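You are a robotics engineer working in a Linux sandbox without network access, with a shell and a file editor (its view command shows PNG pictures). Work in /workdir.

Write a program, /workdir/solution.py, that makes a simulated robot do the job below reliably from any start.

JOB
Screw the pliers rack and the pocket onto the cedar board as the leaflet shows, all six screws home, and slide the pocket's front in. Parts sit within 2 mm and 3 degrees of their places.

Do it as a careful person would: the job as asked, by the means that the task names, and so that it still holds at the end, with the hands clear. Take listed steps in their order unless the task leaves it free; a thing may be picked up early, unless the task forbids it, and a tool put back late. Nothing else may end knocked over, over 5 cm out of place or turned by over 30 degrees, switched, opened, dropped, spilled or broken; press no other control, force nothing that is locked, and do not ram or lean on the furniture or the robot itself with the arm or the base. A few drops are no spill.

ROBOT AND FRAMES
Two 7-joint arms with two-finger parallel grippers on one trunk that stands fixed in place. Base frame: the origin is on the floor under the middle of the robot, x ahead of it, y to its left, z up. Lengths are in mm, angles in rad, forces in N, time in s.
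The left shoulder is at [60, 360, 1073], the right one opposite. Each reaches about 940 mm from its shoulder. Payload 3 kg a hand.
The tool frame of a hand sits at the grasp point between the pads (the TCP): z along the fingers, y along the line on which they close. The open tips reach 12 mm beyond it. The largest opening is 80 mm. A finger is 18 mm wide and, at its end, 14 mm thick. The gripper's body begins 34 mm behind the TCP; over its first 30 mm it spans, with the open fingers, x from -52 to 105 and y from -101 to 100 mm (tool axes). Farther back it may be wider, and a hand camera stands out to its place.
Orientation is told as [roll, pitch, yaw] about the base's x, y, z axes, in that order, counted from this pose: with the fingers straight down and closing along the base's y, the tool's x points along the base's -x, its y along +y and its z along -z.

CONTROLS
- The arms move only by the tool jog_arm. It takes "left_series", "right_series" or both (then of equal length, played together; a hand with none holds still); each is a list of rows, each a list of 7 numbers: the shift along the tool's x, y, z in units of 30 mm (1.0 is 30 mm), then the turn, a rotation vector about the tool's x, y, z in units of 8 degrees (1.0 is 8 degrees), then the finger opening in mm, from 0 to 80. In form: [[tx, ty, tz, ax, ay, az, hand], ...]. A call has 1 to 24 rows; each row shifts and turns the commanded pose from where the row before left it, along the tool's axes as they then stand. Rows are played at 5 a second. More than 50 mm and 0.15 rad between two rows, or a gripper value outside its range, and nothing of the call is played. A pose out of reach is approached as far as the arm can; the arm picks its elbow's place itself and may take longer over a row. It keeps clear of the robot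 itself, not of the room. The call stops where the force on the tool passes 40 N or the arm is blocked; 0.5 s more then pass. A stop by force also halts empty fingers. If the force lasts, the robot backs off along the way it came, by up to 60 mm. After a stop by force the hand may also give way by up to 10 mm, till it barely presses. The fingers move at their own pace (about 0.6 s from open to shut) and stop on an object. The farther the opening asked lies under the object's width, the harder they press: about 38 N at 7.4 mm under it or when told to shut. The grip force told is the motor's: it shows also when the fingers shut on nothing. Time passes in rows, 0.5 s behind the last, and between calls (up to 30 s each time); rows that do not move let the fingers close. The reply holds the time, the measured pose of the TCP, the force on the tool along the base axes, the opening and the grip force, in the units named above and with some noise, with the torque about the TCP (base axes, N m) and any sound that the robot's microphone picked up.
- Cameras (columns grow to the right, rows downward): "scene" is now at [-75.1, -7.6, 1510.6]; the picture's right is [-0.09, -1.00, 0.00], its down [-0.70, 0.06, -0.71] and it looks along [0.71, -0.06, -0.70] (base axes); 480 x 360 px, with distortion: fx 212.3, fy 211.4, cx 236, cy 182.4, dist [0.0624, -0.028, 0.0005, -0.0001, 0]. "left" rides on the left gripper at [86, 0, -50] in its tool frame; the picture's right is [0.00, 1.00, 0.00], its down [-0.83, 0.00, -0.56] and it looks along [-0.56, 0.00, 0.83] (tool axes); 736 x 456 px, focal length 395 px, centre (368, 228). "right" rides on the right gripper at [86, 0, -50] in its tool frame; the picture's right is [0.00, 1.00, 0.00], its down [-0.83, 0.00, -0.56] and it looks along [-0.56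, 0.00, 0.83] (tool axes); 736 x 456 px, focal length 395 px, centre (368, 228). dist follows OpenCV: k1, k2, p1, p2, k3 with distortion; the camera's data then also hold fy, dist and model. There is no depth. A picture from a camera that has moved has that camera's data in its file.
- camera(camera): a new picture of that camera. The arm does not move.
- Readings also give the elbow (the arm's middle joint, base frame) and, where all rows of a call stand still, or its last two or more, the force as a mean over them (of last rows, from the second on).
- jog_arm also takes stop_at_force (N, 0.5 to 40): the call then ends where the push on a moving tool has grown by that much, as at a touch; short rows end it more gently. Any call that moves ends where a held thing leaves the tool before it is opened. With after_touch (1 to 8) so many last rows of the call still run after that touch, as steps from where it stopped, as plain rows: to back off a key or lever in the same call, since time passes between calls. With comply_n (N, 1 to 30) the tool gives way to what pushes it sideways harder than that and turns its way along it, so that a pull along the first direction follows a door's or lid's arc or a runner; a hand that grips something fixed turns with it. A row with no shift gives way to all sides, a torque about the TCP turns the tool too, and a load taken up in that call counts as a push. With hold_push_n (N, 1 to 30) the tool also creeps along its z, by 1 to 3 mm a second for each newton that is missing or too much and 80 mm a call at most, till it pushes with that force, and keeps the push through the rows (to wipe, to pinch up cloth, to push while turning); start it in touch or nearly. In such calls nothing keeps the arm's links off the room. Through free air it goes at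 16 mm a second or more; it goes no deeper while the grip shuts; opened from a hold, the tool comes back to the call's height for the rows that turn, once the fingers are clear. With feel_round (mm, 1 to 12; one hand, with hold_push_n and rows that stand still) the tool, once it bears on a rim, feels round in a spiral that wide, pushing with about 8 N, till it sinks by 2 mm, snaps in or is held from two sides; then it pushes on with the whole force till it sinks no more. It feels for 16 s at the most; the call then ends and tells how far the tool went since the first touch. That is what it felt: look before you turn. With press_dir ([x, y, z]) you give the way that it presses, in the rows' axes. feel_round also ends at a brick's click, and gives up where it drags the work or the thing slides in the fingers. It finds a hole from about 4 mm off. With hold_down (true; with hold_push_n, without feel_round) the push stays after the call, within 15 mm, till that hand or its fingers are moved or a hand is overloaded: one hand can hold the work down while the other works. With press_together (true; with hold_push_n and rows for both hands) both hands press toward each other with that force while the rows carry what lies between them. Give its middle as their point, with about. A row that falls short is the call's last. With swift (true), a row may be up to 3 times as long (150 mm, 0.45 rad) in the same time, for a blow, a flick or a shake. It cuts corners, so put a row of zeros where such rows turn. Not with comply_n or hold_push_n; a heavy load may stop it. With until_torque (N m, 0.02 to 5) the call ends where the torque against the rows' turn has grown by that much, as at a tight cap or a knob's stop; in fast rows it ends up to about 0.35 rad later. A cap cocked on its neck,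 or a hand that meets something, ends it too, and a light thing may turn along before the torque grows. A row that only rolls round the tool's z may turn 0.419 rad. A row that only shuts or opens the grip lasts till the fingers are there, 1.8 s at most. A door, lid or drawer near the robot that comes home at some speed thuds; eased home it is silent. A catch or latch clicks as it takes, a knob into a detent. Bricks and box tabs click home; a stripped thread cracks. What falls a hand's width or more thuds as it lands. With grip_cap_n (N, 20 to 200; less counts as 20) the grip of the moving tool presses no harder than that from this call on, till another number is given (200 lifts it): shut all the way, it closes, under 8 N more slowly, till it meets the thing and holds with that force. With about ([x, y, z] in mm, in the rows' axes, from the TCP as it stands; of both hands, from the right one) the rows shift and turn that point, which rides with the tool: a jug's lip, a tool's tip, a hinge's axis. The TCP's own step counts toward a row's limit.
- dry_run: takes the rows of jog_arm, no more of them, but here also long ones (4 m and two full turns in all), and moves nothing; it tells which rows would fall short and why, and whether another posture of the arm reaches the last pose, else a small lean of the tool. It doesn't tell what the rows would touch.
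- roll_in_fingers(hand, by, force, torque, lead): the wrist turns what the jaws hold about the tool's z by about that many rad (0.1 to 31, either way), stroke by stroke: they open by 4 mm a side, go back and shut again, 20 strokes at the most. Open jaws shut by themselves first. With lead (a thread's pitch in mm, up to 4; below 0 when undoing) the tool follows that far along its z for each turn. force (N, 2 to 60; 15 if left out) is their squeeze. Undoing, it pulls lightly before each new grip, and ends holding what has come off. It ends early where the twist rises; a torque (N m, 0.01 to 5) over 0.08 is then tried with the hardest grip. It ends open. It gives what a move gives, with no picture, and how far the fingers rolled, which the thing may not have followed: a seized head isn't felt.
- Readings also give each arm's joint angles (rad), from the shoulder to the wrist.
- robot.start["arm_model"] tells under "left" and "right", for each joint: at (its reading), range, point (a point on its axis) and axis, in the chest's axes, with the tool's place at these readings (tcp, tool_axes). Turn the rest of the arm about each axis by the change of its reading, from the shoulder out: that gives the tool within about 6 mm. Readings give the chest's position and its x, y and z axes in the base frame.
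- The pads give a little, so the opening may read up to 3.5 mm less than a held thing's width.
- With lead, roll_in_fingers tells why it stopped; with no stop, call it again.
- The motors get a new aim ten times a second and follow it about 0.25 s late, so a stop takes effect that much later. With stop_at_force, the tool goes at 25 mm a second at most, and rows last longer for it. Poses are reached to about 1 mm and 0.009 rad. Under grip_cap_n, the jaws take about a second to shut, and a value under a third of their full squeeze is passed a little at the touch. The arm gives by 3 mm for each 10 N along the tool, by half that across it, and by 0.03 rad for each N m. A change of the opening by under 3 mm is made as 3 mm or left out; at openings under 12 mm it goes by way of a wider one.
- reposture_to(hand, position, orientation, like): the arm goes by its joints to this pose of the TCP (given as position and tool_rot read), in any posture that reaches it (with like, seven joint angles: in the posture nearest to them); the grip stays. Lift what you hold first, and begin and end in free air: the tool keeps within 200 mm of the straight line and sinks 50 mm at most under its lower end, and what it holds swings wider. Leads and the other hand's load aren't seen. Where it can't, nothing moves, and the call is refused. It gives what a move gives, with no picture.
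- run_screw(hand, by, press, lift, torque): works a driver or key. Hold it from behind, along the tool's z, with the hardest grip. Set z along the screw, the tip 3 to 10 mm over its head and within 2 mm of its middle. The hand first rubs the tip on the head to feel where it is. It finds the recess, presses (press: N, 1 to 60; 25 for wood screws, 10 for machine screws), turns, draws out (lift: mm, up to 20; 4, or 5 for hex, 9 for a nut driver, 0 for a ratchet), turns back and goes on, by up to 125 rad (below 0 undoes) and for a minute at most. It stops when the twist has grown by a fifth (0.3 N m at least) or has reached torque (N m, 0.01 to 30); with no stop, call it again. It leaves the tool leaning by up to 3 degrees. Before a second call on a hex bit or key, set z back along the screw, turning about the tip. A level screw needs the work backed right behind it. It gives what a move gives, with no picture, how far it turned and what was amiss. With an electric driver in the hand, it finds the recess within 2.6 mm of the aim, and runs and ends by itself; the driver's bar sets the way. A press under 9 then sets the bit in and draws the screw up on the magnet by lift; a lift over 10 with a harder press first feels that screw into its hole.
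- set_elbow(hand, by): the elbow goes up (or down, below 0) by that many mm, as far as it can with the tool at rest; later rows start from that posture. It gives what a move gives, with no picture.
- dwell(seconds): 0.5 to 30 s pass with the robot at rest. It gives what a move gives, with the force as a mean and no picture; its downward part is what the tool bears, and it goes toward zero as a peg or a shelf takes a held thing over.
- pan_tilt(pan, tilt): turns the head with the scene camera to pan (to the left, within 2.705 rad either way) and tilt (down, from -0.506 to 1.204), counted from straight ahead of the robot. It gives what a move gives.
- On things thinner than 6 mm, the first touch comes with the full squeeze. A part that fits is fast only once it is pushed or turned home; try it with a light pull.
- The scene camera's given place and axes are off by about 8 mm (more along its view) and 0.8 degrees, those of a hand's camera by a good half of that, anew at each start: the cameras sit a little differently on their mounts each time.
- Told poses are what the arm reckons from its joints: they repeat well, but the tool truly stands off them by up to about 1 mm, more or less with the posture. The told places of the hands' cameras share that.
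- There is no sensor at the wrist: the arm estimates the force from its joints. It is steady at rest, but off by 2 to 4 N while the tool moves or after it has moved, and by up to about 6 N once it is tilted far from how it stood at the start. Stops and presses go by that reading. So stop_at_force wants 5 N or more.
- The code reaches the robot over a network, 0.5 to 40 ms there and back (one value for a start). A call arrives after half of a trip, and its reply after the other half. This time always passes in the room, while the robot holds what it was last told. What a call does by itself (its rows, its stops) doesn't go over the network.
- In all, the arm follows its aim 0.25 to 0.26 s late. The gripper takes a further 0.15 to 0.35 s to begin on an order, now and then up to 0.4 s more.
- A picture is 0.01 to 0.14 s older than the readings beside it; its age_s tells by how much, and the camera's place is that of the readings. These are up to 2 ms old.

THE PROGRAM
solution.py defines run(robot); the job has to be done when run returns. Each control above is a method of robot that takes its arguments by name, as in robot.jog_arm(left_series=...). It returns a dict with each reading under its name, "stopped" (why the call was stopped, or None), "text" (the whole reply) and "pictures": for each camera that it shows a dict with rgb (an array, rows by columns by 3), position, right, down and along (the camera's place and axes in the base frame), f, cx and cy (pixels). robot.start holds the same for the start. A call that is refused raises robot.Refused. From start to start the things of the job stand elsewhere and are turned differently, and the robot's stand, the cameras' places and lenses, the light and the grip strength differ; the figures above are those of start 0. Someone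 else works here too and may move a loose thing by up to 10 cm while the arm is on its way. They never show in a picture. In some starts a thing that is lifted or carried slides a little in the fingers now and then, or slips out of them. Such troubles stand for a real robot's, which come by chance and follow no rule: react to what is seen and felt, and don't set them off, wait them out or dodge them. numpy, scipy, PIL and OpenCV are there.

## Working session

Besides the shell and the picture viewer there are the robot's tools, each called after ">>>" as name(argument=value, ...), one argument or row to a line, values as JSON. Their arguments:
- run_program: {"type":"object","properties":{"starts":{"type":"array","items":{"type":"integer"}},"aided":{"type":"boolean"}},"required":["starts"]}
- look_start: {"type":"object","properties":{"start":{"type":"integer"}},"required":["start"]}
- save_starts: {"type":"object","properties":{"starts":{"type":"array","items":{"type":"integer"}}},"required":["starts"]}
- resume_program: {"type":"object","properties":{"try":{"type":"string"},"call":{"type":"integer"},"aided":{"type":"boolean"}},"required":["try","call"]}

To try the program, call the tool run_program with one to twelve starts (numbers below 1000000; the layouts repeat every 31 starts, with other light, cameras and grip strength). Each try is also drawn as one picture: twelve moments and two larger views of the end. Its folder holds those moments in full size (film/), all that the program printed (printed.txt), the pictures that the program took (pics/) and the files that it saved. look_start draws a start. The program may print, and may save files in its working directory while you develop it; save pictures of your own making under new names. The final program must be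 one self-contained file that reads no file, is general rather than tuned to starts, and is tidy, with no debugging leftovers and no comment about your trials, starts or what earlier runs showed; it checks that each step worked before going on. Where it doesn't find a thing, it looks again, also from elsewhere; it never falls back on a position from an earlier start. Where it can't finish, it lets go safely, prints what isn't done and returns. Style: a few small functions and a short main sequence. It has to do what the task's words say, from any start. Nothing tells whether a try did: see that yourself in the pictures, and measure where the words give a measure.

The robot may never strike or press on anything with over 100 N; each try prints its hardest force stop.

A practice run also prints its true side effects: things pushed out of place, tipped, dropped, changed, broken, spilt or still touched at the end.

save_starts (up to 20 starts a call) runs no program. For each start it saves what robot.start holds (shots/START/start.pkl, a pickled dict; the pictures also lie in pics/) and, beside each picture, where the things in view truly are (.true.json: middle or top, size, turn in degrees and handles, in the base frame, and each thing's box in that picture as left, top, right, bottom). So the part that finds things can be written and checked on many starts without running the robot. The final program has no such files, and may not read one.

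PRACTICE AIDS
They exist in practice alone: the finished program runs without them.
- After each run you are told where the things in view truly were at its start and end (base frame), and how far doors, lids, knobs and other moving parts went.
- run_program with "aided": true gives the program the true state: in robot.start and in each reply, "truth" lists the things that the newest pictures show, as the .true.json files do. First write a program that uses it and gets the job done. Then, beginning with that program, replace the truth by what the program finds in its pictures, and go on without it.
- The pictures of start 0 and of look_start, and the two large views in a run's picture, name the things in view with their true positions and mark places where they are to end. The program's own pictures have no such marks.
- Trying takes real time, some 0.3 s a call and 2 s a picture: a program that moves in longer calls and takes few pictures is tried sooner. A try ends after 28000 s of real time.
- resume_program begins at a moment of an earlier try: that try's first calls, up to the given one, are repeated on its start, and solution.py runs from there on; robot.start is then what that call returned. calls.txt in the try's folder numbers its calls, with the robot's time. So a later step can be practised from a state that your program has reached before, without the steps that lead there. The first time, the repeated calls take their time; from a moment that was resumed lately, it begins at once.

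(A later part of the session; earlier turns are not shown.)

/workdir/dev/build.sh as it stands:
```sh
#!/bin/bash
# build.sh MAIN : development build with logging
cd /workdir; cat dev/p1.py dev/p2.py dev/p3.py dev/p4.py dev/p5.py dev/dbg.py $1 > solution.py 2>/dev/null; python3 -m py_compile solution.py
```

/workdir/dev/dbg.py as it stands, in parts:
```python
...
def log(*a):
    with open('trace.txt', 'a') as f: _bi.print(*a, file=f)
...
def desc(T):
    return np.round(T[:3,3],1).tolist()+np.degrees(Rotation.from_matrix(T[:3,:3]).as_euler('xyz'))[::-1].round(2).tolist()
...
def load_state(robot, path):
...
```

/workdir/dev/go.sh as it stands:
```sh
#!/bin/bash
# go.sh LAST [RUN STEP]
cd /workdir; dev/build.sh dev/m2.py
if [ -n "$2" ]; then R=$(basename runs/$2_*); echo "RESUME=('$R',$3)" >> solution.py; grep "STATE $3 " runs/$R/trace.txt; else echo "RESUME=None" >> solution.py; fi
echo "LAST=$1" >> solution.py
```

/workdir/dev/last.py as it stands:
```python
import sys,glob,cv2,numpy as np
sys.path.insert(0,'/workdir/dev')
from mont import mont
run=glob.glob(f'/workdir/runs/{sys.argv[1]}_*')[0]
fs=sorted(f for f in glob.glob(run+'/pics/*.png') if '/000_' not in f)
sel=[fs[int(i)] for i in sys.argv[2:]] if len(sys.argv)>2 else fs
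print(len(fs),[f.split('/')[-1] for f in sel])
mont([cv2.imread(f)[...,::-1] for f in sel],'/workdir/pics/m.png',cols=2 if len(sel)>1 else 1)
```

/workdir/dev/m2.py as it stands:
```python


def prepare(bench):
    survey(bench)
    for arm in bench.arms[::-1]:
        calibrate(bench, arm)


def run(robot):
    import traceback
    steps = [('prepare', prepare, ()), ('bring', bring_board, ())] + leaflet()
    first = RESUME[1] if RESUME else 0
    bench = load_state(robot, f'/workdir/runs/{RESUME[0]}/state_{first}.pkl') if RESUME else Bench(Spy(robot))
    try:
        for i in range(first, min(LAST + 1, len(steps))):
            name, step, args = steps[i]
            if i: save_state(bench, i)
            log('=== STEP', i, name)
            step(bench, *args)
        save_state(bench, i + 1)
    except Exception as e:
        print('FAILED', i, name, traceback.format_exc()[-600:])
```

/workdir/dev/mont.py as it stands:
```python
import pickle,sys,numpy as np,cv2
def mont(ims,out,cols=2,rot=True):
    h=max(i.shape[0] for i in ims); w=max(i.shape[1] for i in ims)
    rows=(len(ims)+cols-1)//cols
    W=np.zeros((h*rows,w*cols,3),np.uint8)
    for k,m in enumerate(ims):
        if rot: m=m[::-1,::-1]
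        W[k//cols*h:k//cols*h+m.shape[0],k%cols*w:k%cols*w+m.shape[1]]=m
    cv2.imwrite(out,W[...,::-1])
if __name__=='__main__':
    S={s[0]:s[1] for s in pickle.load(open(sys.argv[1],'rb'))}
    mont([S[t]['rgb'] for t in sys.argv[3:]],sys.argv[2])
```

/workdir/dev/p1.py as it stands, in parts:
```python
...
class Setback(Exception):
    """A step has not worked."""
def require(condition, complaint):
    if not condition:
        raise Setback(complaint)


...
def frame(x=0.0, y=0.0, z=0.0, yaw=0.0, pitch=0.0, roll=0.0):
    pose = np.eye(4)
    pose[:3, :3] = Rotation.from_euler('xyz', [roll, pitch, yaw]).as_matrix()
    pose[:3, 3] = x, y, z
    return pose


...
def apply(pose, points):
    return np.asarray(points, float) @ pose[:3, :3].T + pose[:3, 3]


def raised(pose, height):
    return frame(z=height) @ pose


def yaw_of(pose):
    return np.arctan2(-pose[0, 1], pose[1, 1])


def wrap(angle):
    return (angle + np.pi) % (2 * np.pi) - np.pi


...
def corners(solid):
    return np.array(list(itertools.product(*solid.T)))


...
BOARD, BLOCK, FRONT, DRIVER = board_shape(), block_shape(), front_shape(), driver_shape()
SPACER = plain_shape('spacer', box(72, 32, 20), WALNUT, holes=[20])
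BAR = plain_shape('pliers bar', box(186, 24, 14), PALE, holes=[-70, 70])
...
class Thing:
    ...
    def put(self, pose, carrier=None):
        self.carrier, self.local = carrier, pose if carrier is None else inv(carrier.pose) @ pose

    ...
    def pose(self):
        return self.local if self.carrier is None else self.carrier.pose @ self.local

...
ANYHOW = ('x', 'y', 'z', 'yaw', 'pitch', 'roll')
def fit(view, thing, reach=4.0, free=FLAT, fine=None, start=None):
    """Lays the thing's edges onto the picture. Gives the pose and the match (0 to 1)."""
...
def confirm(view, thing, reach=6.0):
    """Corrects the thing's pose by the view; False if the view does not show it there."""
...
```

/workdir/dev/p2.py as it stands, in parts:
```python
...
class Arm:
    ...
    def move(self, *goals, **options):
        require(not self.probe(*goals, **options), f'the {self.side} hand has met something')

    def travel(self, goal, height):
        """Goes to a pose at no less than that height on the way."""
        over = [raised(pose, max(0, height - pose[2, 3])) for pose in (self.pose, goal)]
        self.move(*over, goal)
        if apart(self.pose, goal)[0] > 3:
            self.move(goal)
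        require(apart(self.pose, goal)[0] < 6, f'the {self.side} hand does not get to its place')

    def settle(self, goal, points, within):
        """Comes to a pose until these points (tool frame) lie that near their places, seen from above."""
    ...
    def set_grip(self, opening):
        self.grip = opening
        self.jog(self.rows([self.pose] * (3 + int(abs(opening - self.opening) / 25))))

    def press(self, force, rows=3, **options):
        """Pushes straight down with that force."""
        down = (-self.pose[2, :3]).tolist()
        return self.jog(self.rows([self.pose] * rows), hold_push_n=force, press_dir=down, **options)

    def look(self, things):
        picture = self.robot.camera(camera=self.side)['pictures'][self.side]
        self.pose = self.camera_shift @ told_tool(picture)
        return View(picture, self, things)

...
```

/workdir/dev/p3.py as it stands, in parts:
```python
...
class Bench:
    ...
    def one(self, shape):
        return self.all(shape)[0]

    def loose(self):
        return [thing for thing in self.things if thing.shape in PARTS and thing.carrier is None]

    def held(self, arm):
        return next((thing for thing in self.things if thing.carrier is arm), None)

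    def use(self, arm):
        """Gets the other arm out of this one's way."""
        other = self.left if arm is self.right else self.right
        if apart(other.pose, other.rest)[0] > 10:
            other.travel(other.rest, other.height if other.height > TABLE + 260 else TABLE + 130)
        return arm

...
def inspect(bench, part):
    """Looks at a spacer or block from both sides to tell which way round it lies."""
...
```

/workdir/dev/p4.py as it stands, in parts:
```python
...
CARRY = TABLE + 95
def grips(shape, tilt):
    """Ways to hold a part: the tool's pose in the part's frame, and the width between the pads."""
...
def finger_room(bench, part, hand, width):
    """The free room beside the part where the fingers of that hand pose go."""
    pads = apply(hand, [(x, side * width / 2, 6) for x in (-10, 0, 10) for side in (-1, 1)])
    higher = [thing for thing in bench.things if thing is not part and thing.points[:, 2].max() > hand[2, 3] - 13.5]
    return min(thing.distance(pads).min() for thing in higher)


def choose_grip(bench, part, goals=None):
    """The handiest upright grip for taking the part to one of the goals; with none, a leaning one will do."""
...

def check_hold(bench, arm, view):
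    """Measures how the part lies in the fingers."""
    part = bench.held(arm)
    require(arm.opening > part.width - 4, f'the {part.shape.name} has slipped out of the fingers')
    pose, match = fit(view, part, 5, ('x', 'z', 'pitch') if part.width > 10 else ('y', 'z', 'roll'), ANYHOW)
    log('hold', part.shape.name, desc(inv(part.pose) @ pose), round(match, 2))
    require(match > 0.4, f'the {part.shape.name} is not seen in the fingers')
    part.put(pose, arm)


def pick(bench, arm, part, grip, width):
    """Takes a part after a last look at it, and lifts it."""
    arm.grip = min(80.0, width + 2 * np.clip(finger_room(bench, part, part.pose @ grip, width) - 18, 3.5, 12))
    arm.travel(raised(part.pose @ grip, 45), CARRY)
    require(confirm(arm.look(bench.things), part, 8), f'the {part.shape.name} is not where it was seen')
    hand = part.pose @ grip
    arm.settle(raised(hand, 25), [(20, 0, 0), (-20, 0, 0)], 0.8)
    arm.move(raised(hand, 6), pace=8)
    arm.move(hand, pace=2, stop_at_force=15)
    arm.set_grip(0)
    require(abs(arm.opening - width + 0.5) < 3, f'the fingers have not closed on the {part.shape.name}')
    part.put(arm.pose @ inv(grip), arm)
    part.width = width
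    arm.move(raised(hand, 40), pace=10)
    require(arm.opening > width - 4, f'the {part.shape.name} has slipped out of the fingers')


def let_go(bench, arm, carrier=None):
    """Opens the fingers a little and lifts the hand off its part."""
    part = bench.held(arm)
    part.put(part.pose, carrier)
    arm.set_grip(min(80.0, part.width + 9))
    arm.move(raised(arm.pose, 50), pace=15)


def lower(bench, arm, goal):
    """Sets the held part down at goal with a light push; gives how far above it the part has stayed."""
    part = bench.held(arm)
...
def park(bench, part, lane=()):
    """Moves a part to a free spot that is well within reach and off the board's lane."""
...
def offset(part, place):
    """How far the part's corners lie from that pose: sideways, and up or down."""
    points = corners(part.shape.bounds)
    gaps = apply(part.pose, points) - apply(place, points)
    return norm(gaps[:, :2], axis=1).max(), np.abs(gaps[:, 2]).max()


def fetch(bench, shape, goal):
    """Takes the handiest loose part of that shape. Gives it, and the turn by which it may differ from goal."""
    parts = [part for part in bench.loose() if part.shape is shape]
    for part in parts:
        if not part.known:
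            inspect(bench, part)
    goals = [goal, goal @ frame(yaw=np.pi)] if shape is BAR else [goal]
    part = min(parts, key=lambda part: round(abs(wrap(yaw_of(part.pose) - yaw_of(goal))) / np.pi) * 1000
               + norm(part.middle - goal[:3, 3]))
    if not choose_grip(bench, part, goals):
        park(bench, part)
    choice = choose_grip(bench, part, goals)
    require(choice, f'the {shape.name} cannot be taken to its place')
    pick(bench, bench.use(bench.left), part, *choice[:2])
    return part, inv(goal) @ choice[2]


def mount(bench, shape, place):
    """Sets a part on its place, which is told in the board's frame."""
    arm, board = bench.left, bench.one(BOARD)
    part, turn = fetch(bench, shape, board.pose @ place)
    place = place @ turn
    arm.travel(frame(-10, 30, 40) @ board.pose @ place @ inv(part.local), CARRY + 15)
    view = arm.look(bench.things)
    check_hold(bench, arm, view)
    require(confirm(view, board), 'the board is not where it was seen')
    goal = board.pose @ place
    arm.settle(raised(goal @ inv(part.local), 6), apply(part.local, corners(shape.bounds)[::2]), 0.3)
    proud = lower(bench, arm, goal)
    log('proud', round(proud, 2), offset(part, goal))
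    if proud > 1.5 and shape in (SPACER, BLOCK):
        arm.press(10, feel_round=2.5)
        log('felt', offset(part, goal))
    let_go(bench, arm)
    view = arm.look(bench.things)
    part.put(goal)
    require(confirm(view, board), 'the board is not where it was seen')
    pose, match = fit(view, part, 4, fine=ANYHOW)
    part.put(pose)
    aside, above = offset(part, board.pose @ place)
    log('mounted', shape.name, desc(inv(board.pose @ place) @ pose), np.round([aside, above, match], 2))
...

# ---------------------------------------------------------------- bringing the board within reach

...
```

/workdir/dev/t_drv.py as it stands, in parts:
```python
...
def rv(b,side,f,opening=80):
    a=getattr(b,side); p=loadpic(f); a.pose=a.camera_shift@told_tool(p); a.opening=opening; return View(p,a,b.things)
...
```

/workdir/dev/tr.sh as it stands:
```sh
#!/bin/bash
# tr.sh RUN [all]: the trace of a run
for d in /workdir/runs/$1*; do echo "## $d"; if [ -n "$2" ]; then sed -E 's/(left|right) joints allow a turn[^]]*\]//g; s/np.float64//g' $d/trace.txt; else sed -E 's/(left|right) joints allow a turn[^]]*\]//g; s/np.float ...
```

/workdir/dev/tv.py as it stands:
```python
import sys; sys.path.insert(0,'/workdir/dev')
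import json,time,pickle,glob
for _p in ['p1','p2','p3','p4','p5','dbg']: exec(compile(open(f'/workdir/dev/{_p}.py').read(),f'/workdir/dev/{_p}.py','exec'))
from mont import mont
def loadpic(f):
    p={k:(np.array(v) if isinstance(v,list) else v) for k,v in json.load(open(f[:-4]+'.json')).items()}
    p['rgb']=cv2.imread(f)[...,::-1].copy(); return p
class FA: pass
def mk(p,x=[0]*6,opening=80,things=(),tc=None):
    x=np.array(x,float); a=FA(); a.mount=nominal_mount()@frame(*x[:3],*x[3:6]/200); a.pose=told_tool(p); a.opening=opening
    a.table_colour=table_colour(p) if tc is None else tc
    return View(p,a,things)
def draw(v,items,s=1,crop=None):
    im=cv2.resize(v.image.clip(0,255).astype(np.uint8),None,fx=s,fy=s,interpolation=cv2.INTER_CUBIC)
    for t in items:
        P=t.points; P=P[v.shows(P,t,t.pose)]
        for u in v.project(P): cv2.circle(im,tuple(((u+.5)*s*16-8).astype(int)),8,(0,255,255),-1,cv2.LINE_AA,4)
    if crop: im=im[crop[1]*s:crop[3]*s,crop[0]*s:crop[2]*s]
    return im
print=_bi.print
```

>>> resume_program(
  try="019_start26",
  call=163,
)

```text
start 26: the program ran to its end; ended at 279 s after 25 calls; force stops 0; side effects: hb tools power is still touched; picture: runs/020_start26/film.png
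truly, at the start (base frame, mm): cedar board middle [785.0, 77.0, 749.0], turned -102.0 degrees; walnut spacer middle [588.0, 258.0, 750.0], turned -148.0 degrees; walnut spacer middle [630.0, 381.0, 750.0], turned -155.0 degrees; pliers bar middle [590.0, 88.0, 747.0], turned -95.0 degrees; grooved cherry block middle [731.0, 343.0, 750.0], turned 163.0 degrees; grooved cherry block middle [828.0, 340.0, 750.0], turned -25.0 degrees; pocket front middle [915.0, 355.0, 750.0], turned 7.0 degrees; wood screw middle [673.0, -222.0, 761.0], turned -129.0 degrees; wood screw middle [654.0, -245.0, 761.0], turned -129.0 degrees; wood screw middle [636.0, -269.0, 761.0], turned -129.0 degrees; wood screw middle [697.0, -241.0, 761.0], turned -129.0 degrees; wood screw middle [678.0, -264.0, 761.0], turned -129.0 degrees; wood screw middle [659.0, -287.0, 761.0], turned -129.0 degrees; screw stand middle [666.0, -254.0, 754.0], turned -129.0 degrees; cross screwdriver middle [801.0, -349.0, 841.0], turned -123.0 degrees; electric cross screwdriver middle [846.0, -279.0, 899.0], turned -123.0 degrees
truly, at the end (base frame, mm): cedar board middle [667.0, 14.0, 749.0], turned -101.0 degrees; walnut spacer middle [695.0, 156.0, 766.0], turned 168.0 degrees; walnut spacer middle [668.0, 19.0, 766.0], turned 168.0 degrees; pliers bar middle [664.0, 96.0, 783.0], turned -101.0 degrees; grooved cherry block middle [731.0, 343.0, 750.0], turned 163.0 degrees; grooved cherry block middle [828.0, 340.0, 750.0], turned -25.0 degrees; pocket front middle [915.0, 355.0, 750.0], turned 7.0 degrees; wood screw middle [715.0, 152.0, 760.0], turned 16.0 degrees; wood screw middle [634.0, -269.0, 761.0], turned -128.0 degrees; wood screw middle [695.0, -239.0, 761.0], turned -128.0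 degrees; wood screw middle [677.0, -263.0, 761.0], turned -128.0 degrees; wood screw middle [658.0, -287.0, 761.0], turned -128.0 degrees; electric cross screwdriver middle [547.0, -449.0, 1039.0], turned -90.0 degrees; way bar (green end pushed in: it drives in; red: o middle [527.0, -449.0, 992.0], slid to 5.0 (shut -5.0, open 5.0); electric cross screwdriver shaft middle [517.0, -449.0, 939.0], turned to -4871.9 degrees (shut 0.0, open 360.0); cross screwdriver middle [801.0, -349.0, 841.0], turned -123.0 degrees
truly, parts that move: way bar (green end pushed in: it drives in; red: o slides from -5 (shut) to 5 (open) mm: 5 at the start, 5 to 5 on the way, 5 at the end; electric cross screwdriver shaft turns from 0 (shut) to 360 (open) degrees: -2457.8 at the start, -4871.9 to -2457.8 on the way, -4871.9 at the end
FAILED 6 placing the bar Traceback (most recent call last):
  File "solution.py", line 1207, in run
    step(bench, *args)
    ~~~~^^^^^^^^^^^^^^
  File "solution.py", line 828, in mount
    require(match > 0.45 and aside < 1.6 and above < 1.6, f'the {shape.name} does not sit in its place')
    ~~~~~~~^^^^^^^^^^^^^^^^^^^^^^^^^^^^^^^^^^^^^^^^^^^^^^^^^^^^^^^^^^^^^^^^^^^^^^^^^^^^^^^^^^^^^^^^^^^^^
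  File "solution.py", line 28, in require
    raise Setback(complaint)
<run_path>.Setback: the pliers bar does not sit in its place
```

```bash
cd /workdir; dev/tr.sh 020 all | cut -c1-200 | head -36; python3 dev/last.py 020 -3 -2 -1
```

```text
## /workdir/runs/020_start26
STATE 6 after call 163
=== STEP 6 placing the bar
  #164 jog_arm {'right': 12} t=246.2 | [559.8, -450.0, 1080.4] [0.0, 0.002, 0.004] F[0.2, 2.9, -2.4] T[-0.36, -0.12, -0.06] o42.0 g39.6 
  #165 jog_arm {'left': 10} t=249.1 | [660.7, 460.4, 799.4] [0.0, -0.005, 0.0] F[0.5, -0.2, 0.9] T[0.14, 0.23, 0.07] o48.2 g0.1 
  #166 camera {'camera': 'left'} t=None
confirm pliers bar [660.5, 460.3, 740.0, -0.15] [0.54 0.   0.96 0.71]
  #167 jog_arm {'left': 4} t=250.5 | [660.6, 459.4, 780.3] [0.0, 0.002, 0.0] F[-0.6, -1.5, 0.6] T[0.3, -0.15, -0.04] o48.2 g0.0 
  #168 jog_arm {'left': 3} t=251.7 | [660.6, 459.4, 780.7] [0.0, 0.002, 0.0] F[0.5, -1.1, 0.1] T[0.24, -0.17, -0.06] o48.2 g0.1 
  #169 jog_arm {'left': 3} t=252.8 | [660.4, 460.9, 779.5] [0.0, 0.002, -0.008] F[0.4, -2.8, -0.7] T[0.34, 0.01, 0.06] o48.2 g0.0 
  #170 jog_arm {'left': 4} t=254.1 | [660.5, 460.3, 760.8] [0.0, -0.004, 0.0] F[-0.8, -0.5, -1.1] T[0.1, -0.01, 0.09] o48.2 g0.1 
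  #171 jog_arm {'left': 4, 'stop_at_force': 15} t=255.4 | [660.7, 460.0, 755.5] [0.0, 0.005, 0.0] F[-0.4, -1.2, 0.2] T[0.25, -0.08, 0.16] o48.2 g0.0 
  #172 jog_arm {'left': 4} t=257.1 | [660.7, 459.9, 755.4] [0.0, 0.005, 0.0] F[-0.3, -0.9, 0.4] T[0.23, -0.07, 0.15] o23.1 g40.0 
  #173 jog_arm {'left': 5} t=258.7 | [660.0, 460.3, 794.8] [0.0, 0.003, -0.009] F[-0.5, -0.6, -0.6] T[0.02, -0.13, -0.02] o23.1 g39.8 
  #174 jog_arm {'left': 18} t=262.8 | [653.0, 120.1, 831.5] [0.005, 0.002, -1.765] F[0.8, 0.0, 1.6] T[0.03, 0.21, 0.09] o23.1 g40.3 
  #175 camera {'camera': 'left'} t=None
hold pliers bar [4.2, -0.2, 3.4, -0.13, -0.24, -0.03] 0.7
confirm board [667.0, 14.5, 739.7, -101.39] [2.22 0.   0.85 0.75]
  #176 jog_arm {'left': 6} t=264.6 | [663.1, 95.6, 792.6] [0.001, 0.002, -1.766] F[2.1, -0.7, 0.5] T[0.22, 0.27, 0.14] o23.1 g39.5 
  #177 jog_arm {'left': 3} t=265.8 | [663.3, 95.6, 793.2] [0.003, 0.002, -1.764] F[0.8, -0.3, 0.2] T[0.04, 0.02, 0.12] o23.1 g40.0 
  #178 jog_arm {'left': 3} t=266.9 | [662.9, 96.4, 793.1] [-0.003, 0.005, -1.771] F[-0.2, -0.6, 0.7] T[0.24, -0.2, -0.02] o23.1 g40.3 
  #179 jog_arm {'left': 3} t=268.0 | [663.1, 96.3, 793.6] [-0.003, 0.005, -1.771] F[0.1, -1.0, 0.2] T[0.11, 0.21, -0.01] o23.1 g39.8 
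  #180 jog_arm {'left': 3} t=269.1 | [663.1, 96.1, 793.3] [0.003, 0.007, -1.763] F[-0.9, -2.2, 1.0] T[0.29, -0.09, 0.04] o23.1 g40.3 
  #181 jog_arm {'left': 3} t=270.2 | [663.6, 95.9, 793.6] [-0.002, 0.005, -1.772] F[-1.3, -0.6, 1.5] T[0.13, -0.03, 0.2] o23.1 g39.7 
  #182 jog_arm {'left': 3} t=271.4 | [662.9, 95.8, 793.1] [0.003, 0.007, -1.764] F[-0.4, -0.2, 1.4] T[0.0, -0.05, 0.07] o23.1 g40.1 
  #183 jog_arm {'left': 3} t=272.5 | [663.0, 96.1, 793.9] [0.003, -0.001, -1.765] F[-0.5, 0.5, 0.7] T[0.15, -0.27, -0.07] o23.1 g40.1 
  #184 jog_arm {'left': 5} t=274.0 | [663.5, 95.9, 791.0] [0.004, 0.003, -1.77] F[-2.8, 1.6, 8.8] T[0.09, 0.09, -0.08] o23.1 g39.8 
  #185 jog_arm {'left': 3, 'hold_push_n': 7, 'press_dir': [-0.0, -0.0, 1.0]} t=275.1 | [663.6, 95.8, 791.0] [0.004, 0.003, -1.77] F[-1.8, 1.2, 5.3] T[0.12, 0.05, -0.06] o23.1 g40.0 
proud 3.67 ((0.723324882368898), (3.8177803338758167))
  #186 jog_arm {'left': 3} t=277.1 | [663.6, 95.8, 790.9] [0.004, 0.003, -1.77] F[-0.2, 0.2, 0.9] T[0.11, 0.01, -0.06] o33.1 g0.1 
  #187 jog_arm {'left': 5} t=278.6 | [663.9, 95.9, 838.5] [0.004, 0.004, -1.768] F[0.6, 0.4, -1.9] T[0.05, 0.04, 0.01] o33.1 g0.1 
  #188 camera {'camera': 'left'} t=None
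confirm board [667.2, 14.6, 739.3, -101.38] [0.48 0.   0.96 0.69]
mounted pliers bar [-4.5, 1.2, 0.4, -0.1, 0.31, 0.13] [4.71 0.95 0.99]
PRINT FAILED 6 placing the bar Traceback (most recent call last):
  File "solution.py", line 1207, in run
4 ['202_left.png', '212_left.png', '226_left.png']
```

View /workdir/pics/m.png

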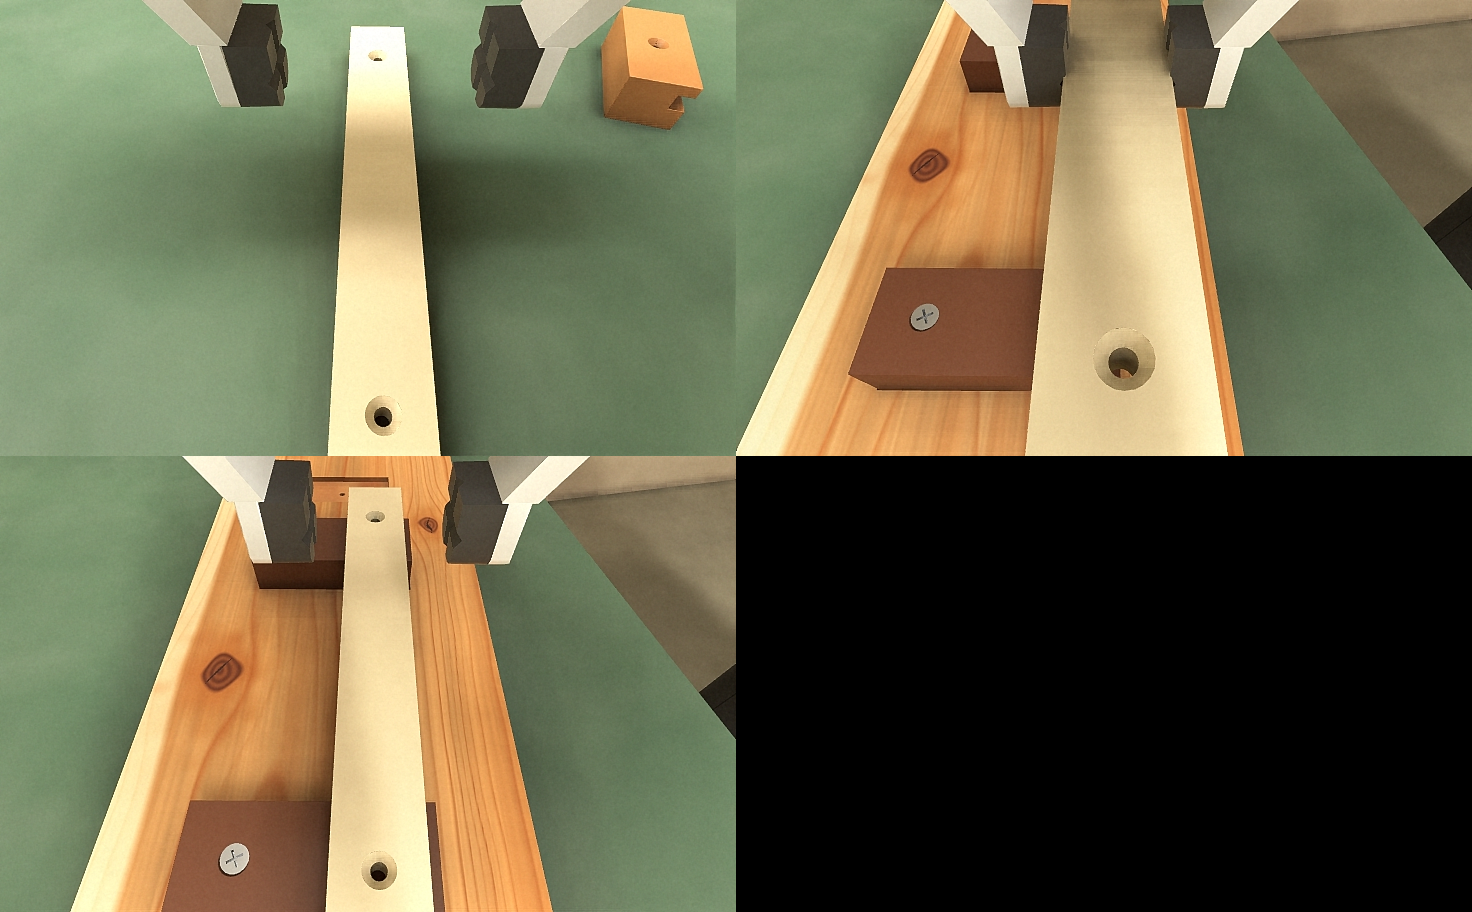

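```bash
cd /workdir/dev; cat > t_bar.py <<'E'
from t_drv import *
for f in ['019_start26/pics/209_left.png','020_start26/pics/212_left.png']:
    b=load_state(None,'/workdir/runs/019_start26/state_6.pkl')
    bar=b.one(BAR)
    v=rv(b,'left','/workdir/runs/'+f,23.1)
    grip=grips(BAR,0)[0][0]; bar.put(b.left.pose@inv(grip),b.left)
    for reach,free,fine in [(0,ANYHOW,None),(0,('y','z','yaw'),None),(5,('x','z','pitch'),ANYHOW),(5,('x','z','pitch'),('x','y','z','pitch','yaw'))]:
        p,m=fit(v,bar,reach,free,fine); print(desc(inv(bar.pose)@p),round(m,2))
mont([draw(v,[bar],2)],'/workdir/pics/m.png',cols=1)
E
python3 t_bar.py
```

```text
[-0.8, 0.1, 1.2, 0.02, 0.52, -0.51] 0.76
[0.0, 0.2, 1.7, 0.06, 0.0, -0.0] 0.71
[-0.8, 0.1, 1.2, 0.02, 0.51, -0.38] 0.74
[-0.8, 0.2, 1.2, 0.02, 0.53, 0.0] 0.74
[-0.2, 0.0, 1.7, -0.24, -0.68, -0.25] 0.73
[0.0, 0.2, 1.0, -0.14, 0.0, -0.0] 0.69
[4.2, -0.2, 3.4, -0.13, -0.24, -0.03] 0.7
[4.2, -0.2, 3.4, -0.13, -0.23, -0.0] 0.7
```

View /workdir/pics/m.png

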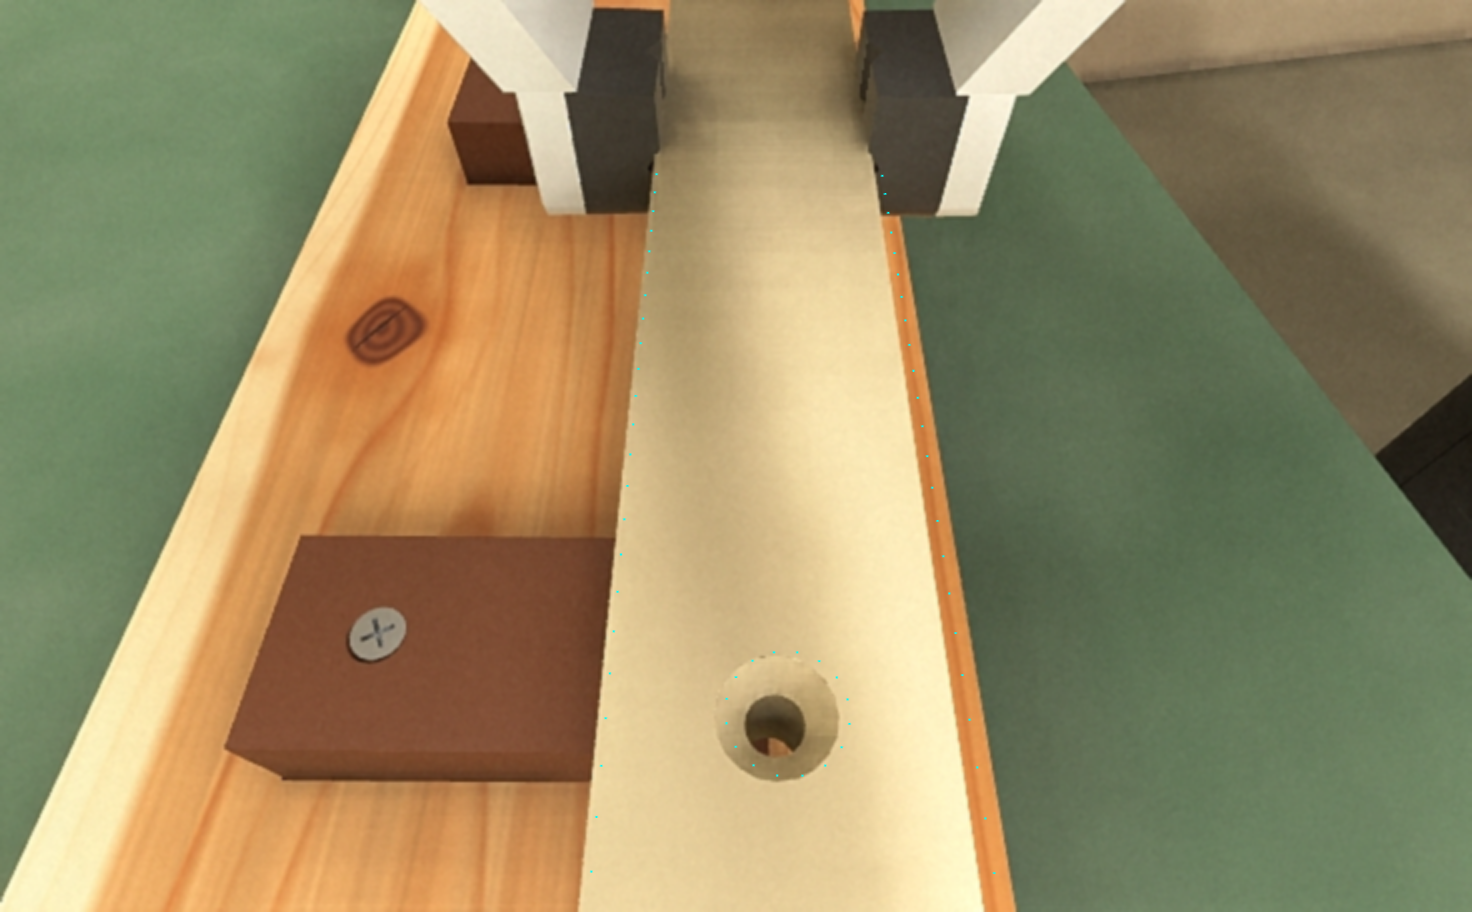

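```bash
cd /workdir; python3 - <<'E'
p='dev/p4.py'; s=open(p).read()
old=s[s.index("def check_hold"):s.index("def let_go")]
new='''def check_hold(bench, arm, view):
    """Measures whether and how the part has slid in the fingers."""
    part = bench.held(arm)
    require(arm.opening > part.width - 4, f'the {part.shape.name} has slipped out of the fingers')
    still = fit(view, part, 0, ('y',) if part.width > 10 else ('x',))[1]
    pose, match = fit(view, part, 6, ('x', 'z', 'pitch') if part.width > 10 else ('y', 'z', 'roll'), ANYHOW)
    log('hold', part.shape.name, desc(inv(part.pose) @ pose), round(still, 2), round(match, 2))
    require(max(still, match) > 0.4, f'the {part.shape.name} is not seen in the fingers')
    if match > still + 0.1:
        part.put(pose, arm)


def grasp(bench, arm, part, grip, width):
    """Comes down on a part from just above, grips it and measures how it lies in the fingers."""
    hand = part.pose @ grip
    arm.settle(raised(hand, 25), [(20, 0, 0), (-20, 0, 0)], 0.8)
    arm.move(raised(hand, 6), pace=8)
    arm.move(hand, pace=2, stop_at_force=15)
    arm.set_grip(0)
    require(abs(arm.opening - width + 0.5) < 3, f'the fingers have not closed on the {part.shape.name}')
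    pose, match = fit(arm.look(bench.things), part, 2.5)
    log('grasp', desc(inv(part.pose) @ pose), desc(inv(arm.pose @ inv(grip)) @ pose), round(match, 2))
    part.put(pose if match > 0.5 else arm.pose @ inv(grip), arm)
    part.width = width


def pick(bench, arm, part, grip, width):
    """Takes a part after a last look at it, and lifts it."""
    arm.grip = min(80.0, width + 2 * np.clip(finger_room(bench, part, part.pose @ grip, width) - 18, 3.5, 12))
    arm.travel(raised(part.pose @ grip, 45), CARRY)
    require(confirm(arm.look(bench.things), part, 8), f'the {part.shape.name} is not where it was seen')
    grasp(bench, arm, part, grip, width)
    arm.move(raised(arm.pose, 40), pace=10)
    require(arm.opening > width - 4, f'the {part.shape.name} has slipped out of the fingers')


'''
s=s.replace(old,new)
old=s[s.index("def fetch"):s.index("# ---------------------------------------------------------------- bringing")]
new='''def fetch(bench, shape, goal):
    """Takes the handiest loose part of that shape. Gives it, its grip, and the turn by which it may differ from goal."""
    parts = [part for part in bench.loose() if part.shape is shape]
    for part in parts:
        if not part.known:
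            inspect(bench, part)
    goals = [goal, goal @ frame(yaw=np.pi)] if shape is BAR else [goal]
    part = min(parts, key=lambda part: round(abs(wrap(yaw_of(part.pose) - yaw_of(goal))) / np.pi) * 1000
               + norm(part.middle - goal[:3, 3]))
    if not choose_grip(bench, part, goals):
        park(bench, part)
    choice = choose_grip(bench, part, goals)
    require(choice, f'the {shape.name} cannot be taken to its place')
    pick(bench, bench.use(bench.left), part, *choice[:2])
    return part, choice[0], inv(goal) @ choice[2]


def seat(bench, part, place):
    """Sets the held part on its place and lets go; gives how far it is then seen to lie from it."""
    arm, board = bench.left, bench.one(BOARD)
    goal = board.pose @ place
    arm.settle(raised(goal @ inv(part.local), 6), apply(part.local, corners(part.shape.bounds)[::2]), 0.35)
    proud = lower(bench, arm, goal)
    log('proud', round(proud, 2), offset(part, goal))
    if proud > 1.8 and part.shape in (SPACER, BLOCK):
        arm.press(10, feel_round=2.5)
        log('felt', offset(part, goal))
    let_go(bench, arm)
    view = arm.look(bench.things)
    require(confirm(view, board), 'the board is not where it was seen')
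    pose, match = fit(view, part, 6, fine=ANYHOW, start=board.pose @ place)
    require(match > 0.45, f'the {part.shape.name} is not seen on the board')
    part.put(pose)
    log('mounted', part.shape.name, desc(inv(board.pose @ place) @ pose), np.round([*offset(part, board.pose @ place), match], 2))
    return offset(part, board.pose @ place)


def mount(bench, shape, place):
    """Sets a part on its place, which is told in the board's frame, and corrects it till it sits there."""
    arm, board = bench.left, bench.one(BOARD)
    part, grip, turn = fetch(bench, shape, board.pose @ place)
    place = place @ turn
    arm.travel(frame(-10, 30, 40) @ board.pose @ place @ inv(part.local), CARRY + 15)
    view = arm.look(bench.things)
    check_hold(bench, arm, view)
    require(confirm(view, board), 'the board is not where it was seen')
    for allowed in (0.9, 1.1, 1.3, 1.5):
        aside, above = seat(bench, part, place)
        if aside < (4 if shape is FRONT else allowed) and above < 1.7:
            part.put(board.pose @ place, board)
            return
        grasp(bench, arm, part, grip, part.width)
        arm.move(raised(arm.pose, 8), pace=4)
    raise Setback(f'the {shape.name} does not sit in its place')


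'''
s=s.replace(old,new)
open(p,'w').write(s)
E
dev/go.sh 15 019 6
```

```text
STATE 6 after call 163
```

>>> resume_program(
  try="019_start26",
  call=163,
)

```text
start 26: the program ran to its end; ended at 471 s after 162 calls; force stops 0; side effects: hb tools power is still touched; picture: runs/021_start26/film.png
truly, at the start (base frame, mm): cedar board middle [785.0, 77.0, 749.0], turned -102.0 degrees; walnut spacer middle [588.0, 258.0, 750.0], turned -148.0 degrees; walnut spacer middle [630.0, 381.0, 750.0], turned -155.0 degrees; pliers bar middle [590.0, 88.0, 747.0], turned -95.0 degrees; grooved cherry block middle [731.0, 343.0, 750.0], turned 163.0 degrees; grooved cherry block middle [828.0, 340.0, 750.0], turned -25.0 degrees; pocket front middle [915.0, 355.0, 750.0], turned 7.0 degrees; wood screw middle [673.0, -222.0, 761.0], turned -129.0 degrees; wood screw middle [654.0, -245.0, 761.0], turned -129.0 degrees; wood screw middle [636.0, -269.0, 761.0], turned -129.0 degrees; wood screw middle [697.0, -241.0, 761.0], turned -129.0 degrees; wood screw middle [678.0, -264.0, 761.0], turned -129.0 degrees; wood screw middle [659.0, -287.0, 761.0], turned -129.0 degrees; screw stand middle [666.0, -254.0, 754.0], turned -129.0 degrees; cross screwdriver middle [801.0, -349.0, 841.0], turned -123.0 degrees; electric cross screwdriver middle [846.0, -279.0, 899.0], turned -123.0 degrees
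truly, at the end (base frame, mm): cedar board middle [664.0, 13.0, 749.0], turned -102.0 degrees; walnut spacer middle [693.0, 156.0, 766.0], turned 168.0 degrees; walnut spacer middle [665.0, 18.0, 766.0], turned 168.0 degrees; pliers bar middle [660.0, 91.0, 783.0], turned -102.0 degrees; grooved cherry block middle [649.0, -53.0, 770.0], turned 168.0 degrees; grooved cherry block middle [828.0, 340.0, 750.0], turned -25.0 degrees; pocket front middle [915.0, 355.0, 750.0], turned 7.0 degrees; wood screw middle [684.0, 14.0, 760.0], turned 24.0 degrees; wood screw middle [673.0, 159.0, 774.0], turned 78.0 degrees; wood screw middle [645.0, 22.0, 774.0], turned 135.0 degrees; wood screw middle [649.0, -53.0, 769.0], turned 109.0 degrees; electric cross screwdriver middle [623.0, -217.0, 996.0], turned -63.0 degrees; way bar (green end pushed in: it drives in; red: o middle [617.0, -220.0, 946.0], slid to 5.0 (shut -5.0, open 5.0); electric cross screwdriver shaft middle [620.0, -219.0, 892.0], turned to -15289.4 degrees (shut 0.0, open 360.0); cross screwdriver middle [801.0, -349.0, 841.0], turned -123.0 degrees; screw stand middle [662.0, -253.0, 754.0], turned -127.0 degrees
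truly, parts that move: way bar (green end pushed in: it drives in; red: o slides from -5 (shut) to 5 (open) mm: 5 at the start, 5 to 5 on the way, 5 at the end; electric cross screwdriver shaft turns from 0 (shut) to 360 (open) degrees: -4871.9 at the start, -15289.4 to -4871.9 on the way, -15289.4 at the end
FAILED 10 a screw of the left block Traceback (most recent call last):
  File "solution.py", line 1227, in run
    step(bench, *args)
    ~~~~^^^^^^^^^^^^^^
  File "solution.py", line 1115, in drive_screw
    require(depth > BIT_DEPTH - 2.5, 'the screw is not home')
    ~~~~~~~^^^^^^^^^^^^^^^^^^^^^^^^^^^^^^^^^^^^^^^^^^^^^^^^^^
  File "solution.py", line 28, in require
    raise Setback(complaint)
<run_path>.Setback: the screw is not home
```

```bash
cd /workdir; dev/tr.sh 021 | grep -v "  head" | cut -c1-200 ; python3 dev/last.py 021 -8 -7 -6 -5 -2 -1
```

```text
## /workdir/runs/021_start26
STATE 6 after call 163
=== STEP 6 placing the bar
confirm pliers bar [660.4, 460.4, 740.0, -0.16] [0.57 0.   0.97 0.67]
grasp [-0.8, 0.1, 0.0, -0.09, 0.0, 0.0] [-0.4, 0.5, -0.4, 0.28, -0.1, -0.02] 0.95
hold pliers bar [0.0, 0.0, -0.4, -0.0, 0.06, -0.0] 0.98 0.98
confirm board [667.0, 14.7, 739.3, -101.42] [2.48 0.   0.89 0.78]
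proud 0.45 ((0.4475758919144728), (0.6741374471648669))
confirm board [667.0, 14.8, 739.3, -101.39] [0.11 0.   0.91 0.72]
mounted pliers bar [-0.5, 0.2, 0.4, -0.18, 0.34, -0.29] [0.77 0.97 0.98]
STATE 7 after call 185
=== STEP 7 a screw of the bar
driver [-0.2, 0.0, 0.3, -0.0, 0.06, 0.0] tip in tool [57.61, -0.01, 188.79]
confirm screw stand [664.2, -254.4, 740.0, -127.68] [0.14 0.   1.   0.78]
   picking -2.9837167719840636
   picking -3.0807182145349543
   picking -2.9784099864881455
driver [0.1, 0.0, -0.2, 0.0, -0.04, 0.0] tip in tool [57.57, 0.04, 189.06]
confirm screw stand [663.4, -254.2, 740.0, -128.11] [0.84 0.01 0.99 0.8 ]
driver [0.1, -0.1, -0.0, -0.0, -0.03, -0.02] tip in tool [57.49, -0.07, 189.14]
confirm board [667.0, 13.0, 739.6, -101.35] [1.86 0.   0.95 0.79]
confirm pliers bar [662.3, 91.2, 775.6, -101.38] [0.77 0.   0.96 0.88]
  #205 jog_arm {'right': 11, 'stop_at_force': 7} t=304.1 | [675.5, 160.2, 1014.0] [-0.002, -0.299, 0.698] F[1.3, 1.9, -0.2] T[-0.24, 0.12, -0.02] o42.0 g39.1  stopped in row 8 (right hand): the force 
   entry stopped [ 0.5  1.3 26.7]
  #206 jog_arm {'right': 3, 'hold_push_n': 10, 'press_dir': [0.29, 0.0, 0.96], 'feel_round': 3} t=307.5 | [675.9, 160.3, 999.3] [-0.005, -0.297, 0.703] F[0.6, 0.5, -0.5] T[-0.02, 0.26, -0.04] o42.0 g3
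   felt [ 0.9  0.7 12. ]
   driving [0.7 0.7 8.4]
   driving [1.7 1.1 4.1]
   driving [1.9 1.7 0.7]
   driving [ 2.3  1.8 -1.8]
   driving [ 2.7  1.8 -3.1]
   driving [ 2.8  1.8 -3.1]
driver [-2.5, 0.3, 0.1, -0.0, 0.73, 0.09] tip in tool [59.85, 0.26, 188.29]
confirm board [665.9, 12.0, 739.9, -101.2] [1.52 0.   0.93 0.81]
confirm pliers bar [660.8, 89.8, 775.9, -101.35] [0.42 0.   0.87 0.88]
screwed 3.1016479717069387 [-1.9, 0.4] 0.0 [ 0.17 -0.25  0.73]
STATE 8 after call 215
=== STEP 8 a screw of the bar
driver [-0.2, -0.0, 0.1, -0.0, 0.06, -0.01] tip in tool [60.03, 0.25, 188.15]
confirm screw stand [663.7, -254.2, 740.0, -128.14] [0.28 0.   0.92 0.8 ]
   picking -3.0865119128750393
   picking -3.0833992677104334
   picking -3.1857885201490035
driver [-0.5, -0.2, 0.1, -0.0, 0.15, -0.07] tip in tool [60.5, 0.01, 187.93]
confirm screw stand [662.2, -253.2, 740.0, -126.76] [1.82 0.02 1.   0.82]
driver [-0.1, -0.1, 0.0, -0.0, 0.02, -0.03] tip in tool [60.55, -0.11, 187.89]
confirm board [665.9, 12.5, 739.4, -101.13] [0.77 0.   0.88 0.77]
confirm pliers bar [660.8, 90.1, 775.4, -101.6] [0.25 0.01 0.77 0.88]
   driving [ 0.9  0.4 10.3]
   driving [1.3 0.8 5.5]
   driving [1.8 1.  2. ]
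   driving [ 2.8  1.3 -0.9]
   driving [ 2.5  1.3 -2.6]
   driving [ 2.7  1.3 -2.6]
driver [-2.3, 0.3, -0.1, -0.0, 0.67, 0.07] tip in tool [62.77, 0.16, 187.31]
confirm board [665.1, 12.1, 739.3, -101.03] [0.88 0.   0.84 0.78]
confirm pliers bar [660.1, 89.4, 775.3, -101.29] [0.36 0.   0.65 0.87]
screwed 2.5716957323902534 [1.8, -1.9] 0.25 [ 0.18 -0.23  0.72]
STATE 9 after call 252
=== STEP 9 placing the left block
confirm grooved block [731.5, 343.6, 740.0, 162.7] [2.65 0.   0.71 0.94]
confirm grooved block [731.0, 342.9, 740.0, 162.67] [0.85 0.   0.9  0.94]
marks grooved block [0.03 0.17]
confirm grooved block [827.8, 340.9, 740.0, 154.89] [2.6  0.   0.92 0.95]
confirm grooved block [827.5, 340.7, 740.0, 154.97] [0.26 0.   0.97 0.92]
marks grooved block [0.145 0.022]
confirm grooved block [731.6, 343.3, 740.0, -17.3] [0.68 0.   0.89 0.7 ]
grasp [-0.2, 1.0, 0.0, 0.15, 0.0, 0.0] [-0.5, 0.3, -0.3, 0.18, -0.03, -0.34] 0.74
hold grooved block [0.9, 0.1, -0.3, 0.13, -0.82, 0.21] 0.59 0.9
confirm board [665.5, 13.9, 739.7, -101.12] [1.91 0.   0.85 0.67]
proud 0.04 ((0.917171977887818), (0.21654665786411442))
confirm board [665.4, 13.9, 739.6, -101.12] [0.11 0.   0.98 0.63]
mounted grooved block [0.9, -0.4, -0.6, -0.18, -0.05, -0.57] [1.02 0.76 0.94]
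grasp [0.3, 0.1, 0.0, -0.31, 0.0, 0.0] [-0.2, -0.0, -0.0, -0.66, 0.14, -0.28] 0.9
proud -0.88 ((0.8720508295974568), (0.9862907479766818))
confirm board [665.6, 14.0, 739.5, -101.14] [0.2  0.   0.98 0.63]
mounted grooved block [0.1, -0.0, -0.5, 0.69, 0.02, -0.13] [0.44 0.49 0.96]
STATE 10 after call 292
=== STEP 10 a screw of the left block
driver [0.4, -0.0, 0.2, 0.0, -0.13, -0.02] tip in tool [62.31, 0.12, 187.31]
confirm screw stand [662.1, -253.0, 740.0, -126.69] [0.22 0.   1.   0.82]
   picking -2.90017603028582
   picking -2.8008595492037784
   picking -2.8008595492037784
driver [-0.5, -0.1, -0.2, -0.0, 0.16, -0.02] tip in tool [62.87, 0.05, 187.33]
confirm screw stand [661.0, -252.9, 740.0, -126.84] [1.13 0.   0.97 0.82]
driver [-0.1, 0.1, 0.1, 0.0, 0.03, 0.03] tip in tool [62.95, 0.11, 187.26]
confirm board [664.8, 12.2, 739.0, -101.06] [1.97 0.   0.86 0.79]
confirm grooved block [652.0, -52.5, 755.0, -10.51] [0.12 0.01 0.89 0.55]
   driving [5.1 0.2 6.7]
   driving [ 3.  -0.   7.8]
driver [-8.5, -0.3, 0.5, -0.01, 2.49, -0.11] tip in tool [70.85, -0.19, 184.03]
confirm board [663.8, 12.4, 739.2, -101.44] [1.01 0.01 0.78 0.75]
confirm grooved block [649.5, -51.0, 755.2, -8.86] [1.65 0.04 0.7  0.22]
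screwed -7.812948433199836 [-1.5, 1.6] 0.75 [ 0.18 -0.25  0.72]
PRINT FAILED 10 a screw of the left block Traceback (most recent call last):
  File "solution.py", line 1227, in run
    step(bench, *args)
    ~~~~^^^^^^^^^^^^^^
  File "solution.py", line 1115, in drive_screw
    require(depth > BIT_DEPTH - 2.5, 'the screw is not home')
    ~~~~~~~^^^^^^^^^^^^^^^^^^^^^^^^^^^^^^^^^^^^^^^^^^^^^^^^^^
  File "solution.py", line 28, in require
    raise Setback(complaint)
<run_path>.Setback: the screw is not home

27 ['317_left.png', '325_left.png', '330_left.png', '339_left.png', '356_right.png', '374_right.png']
```

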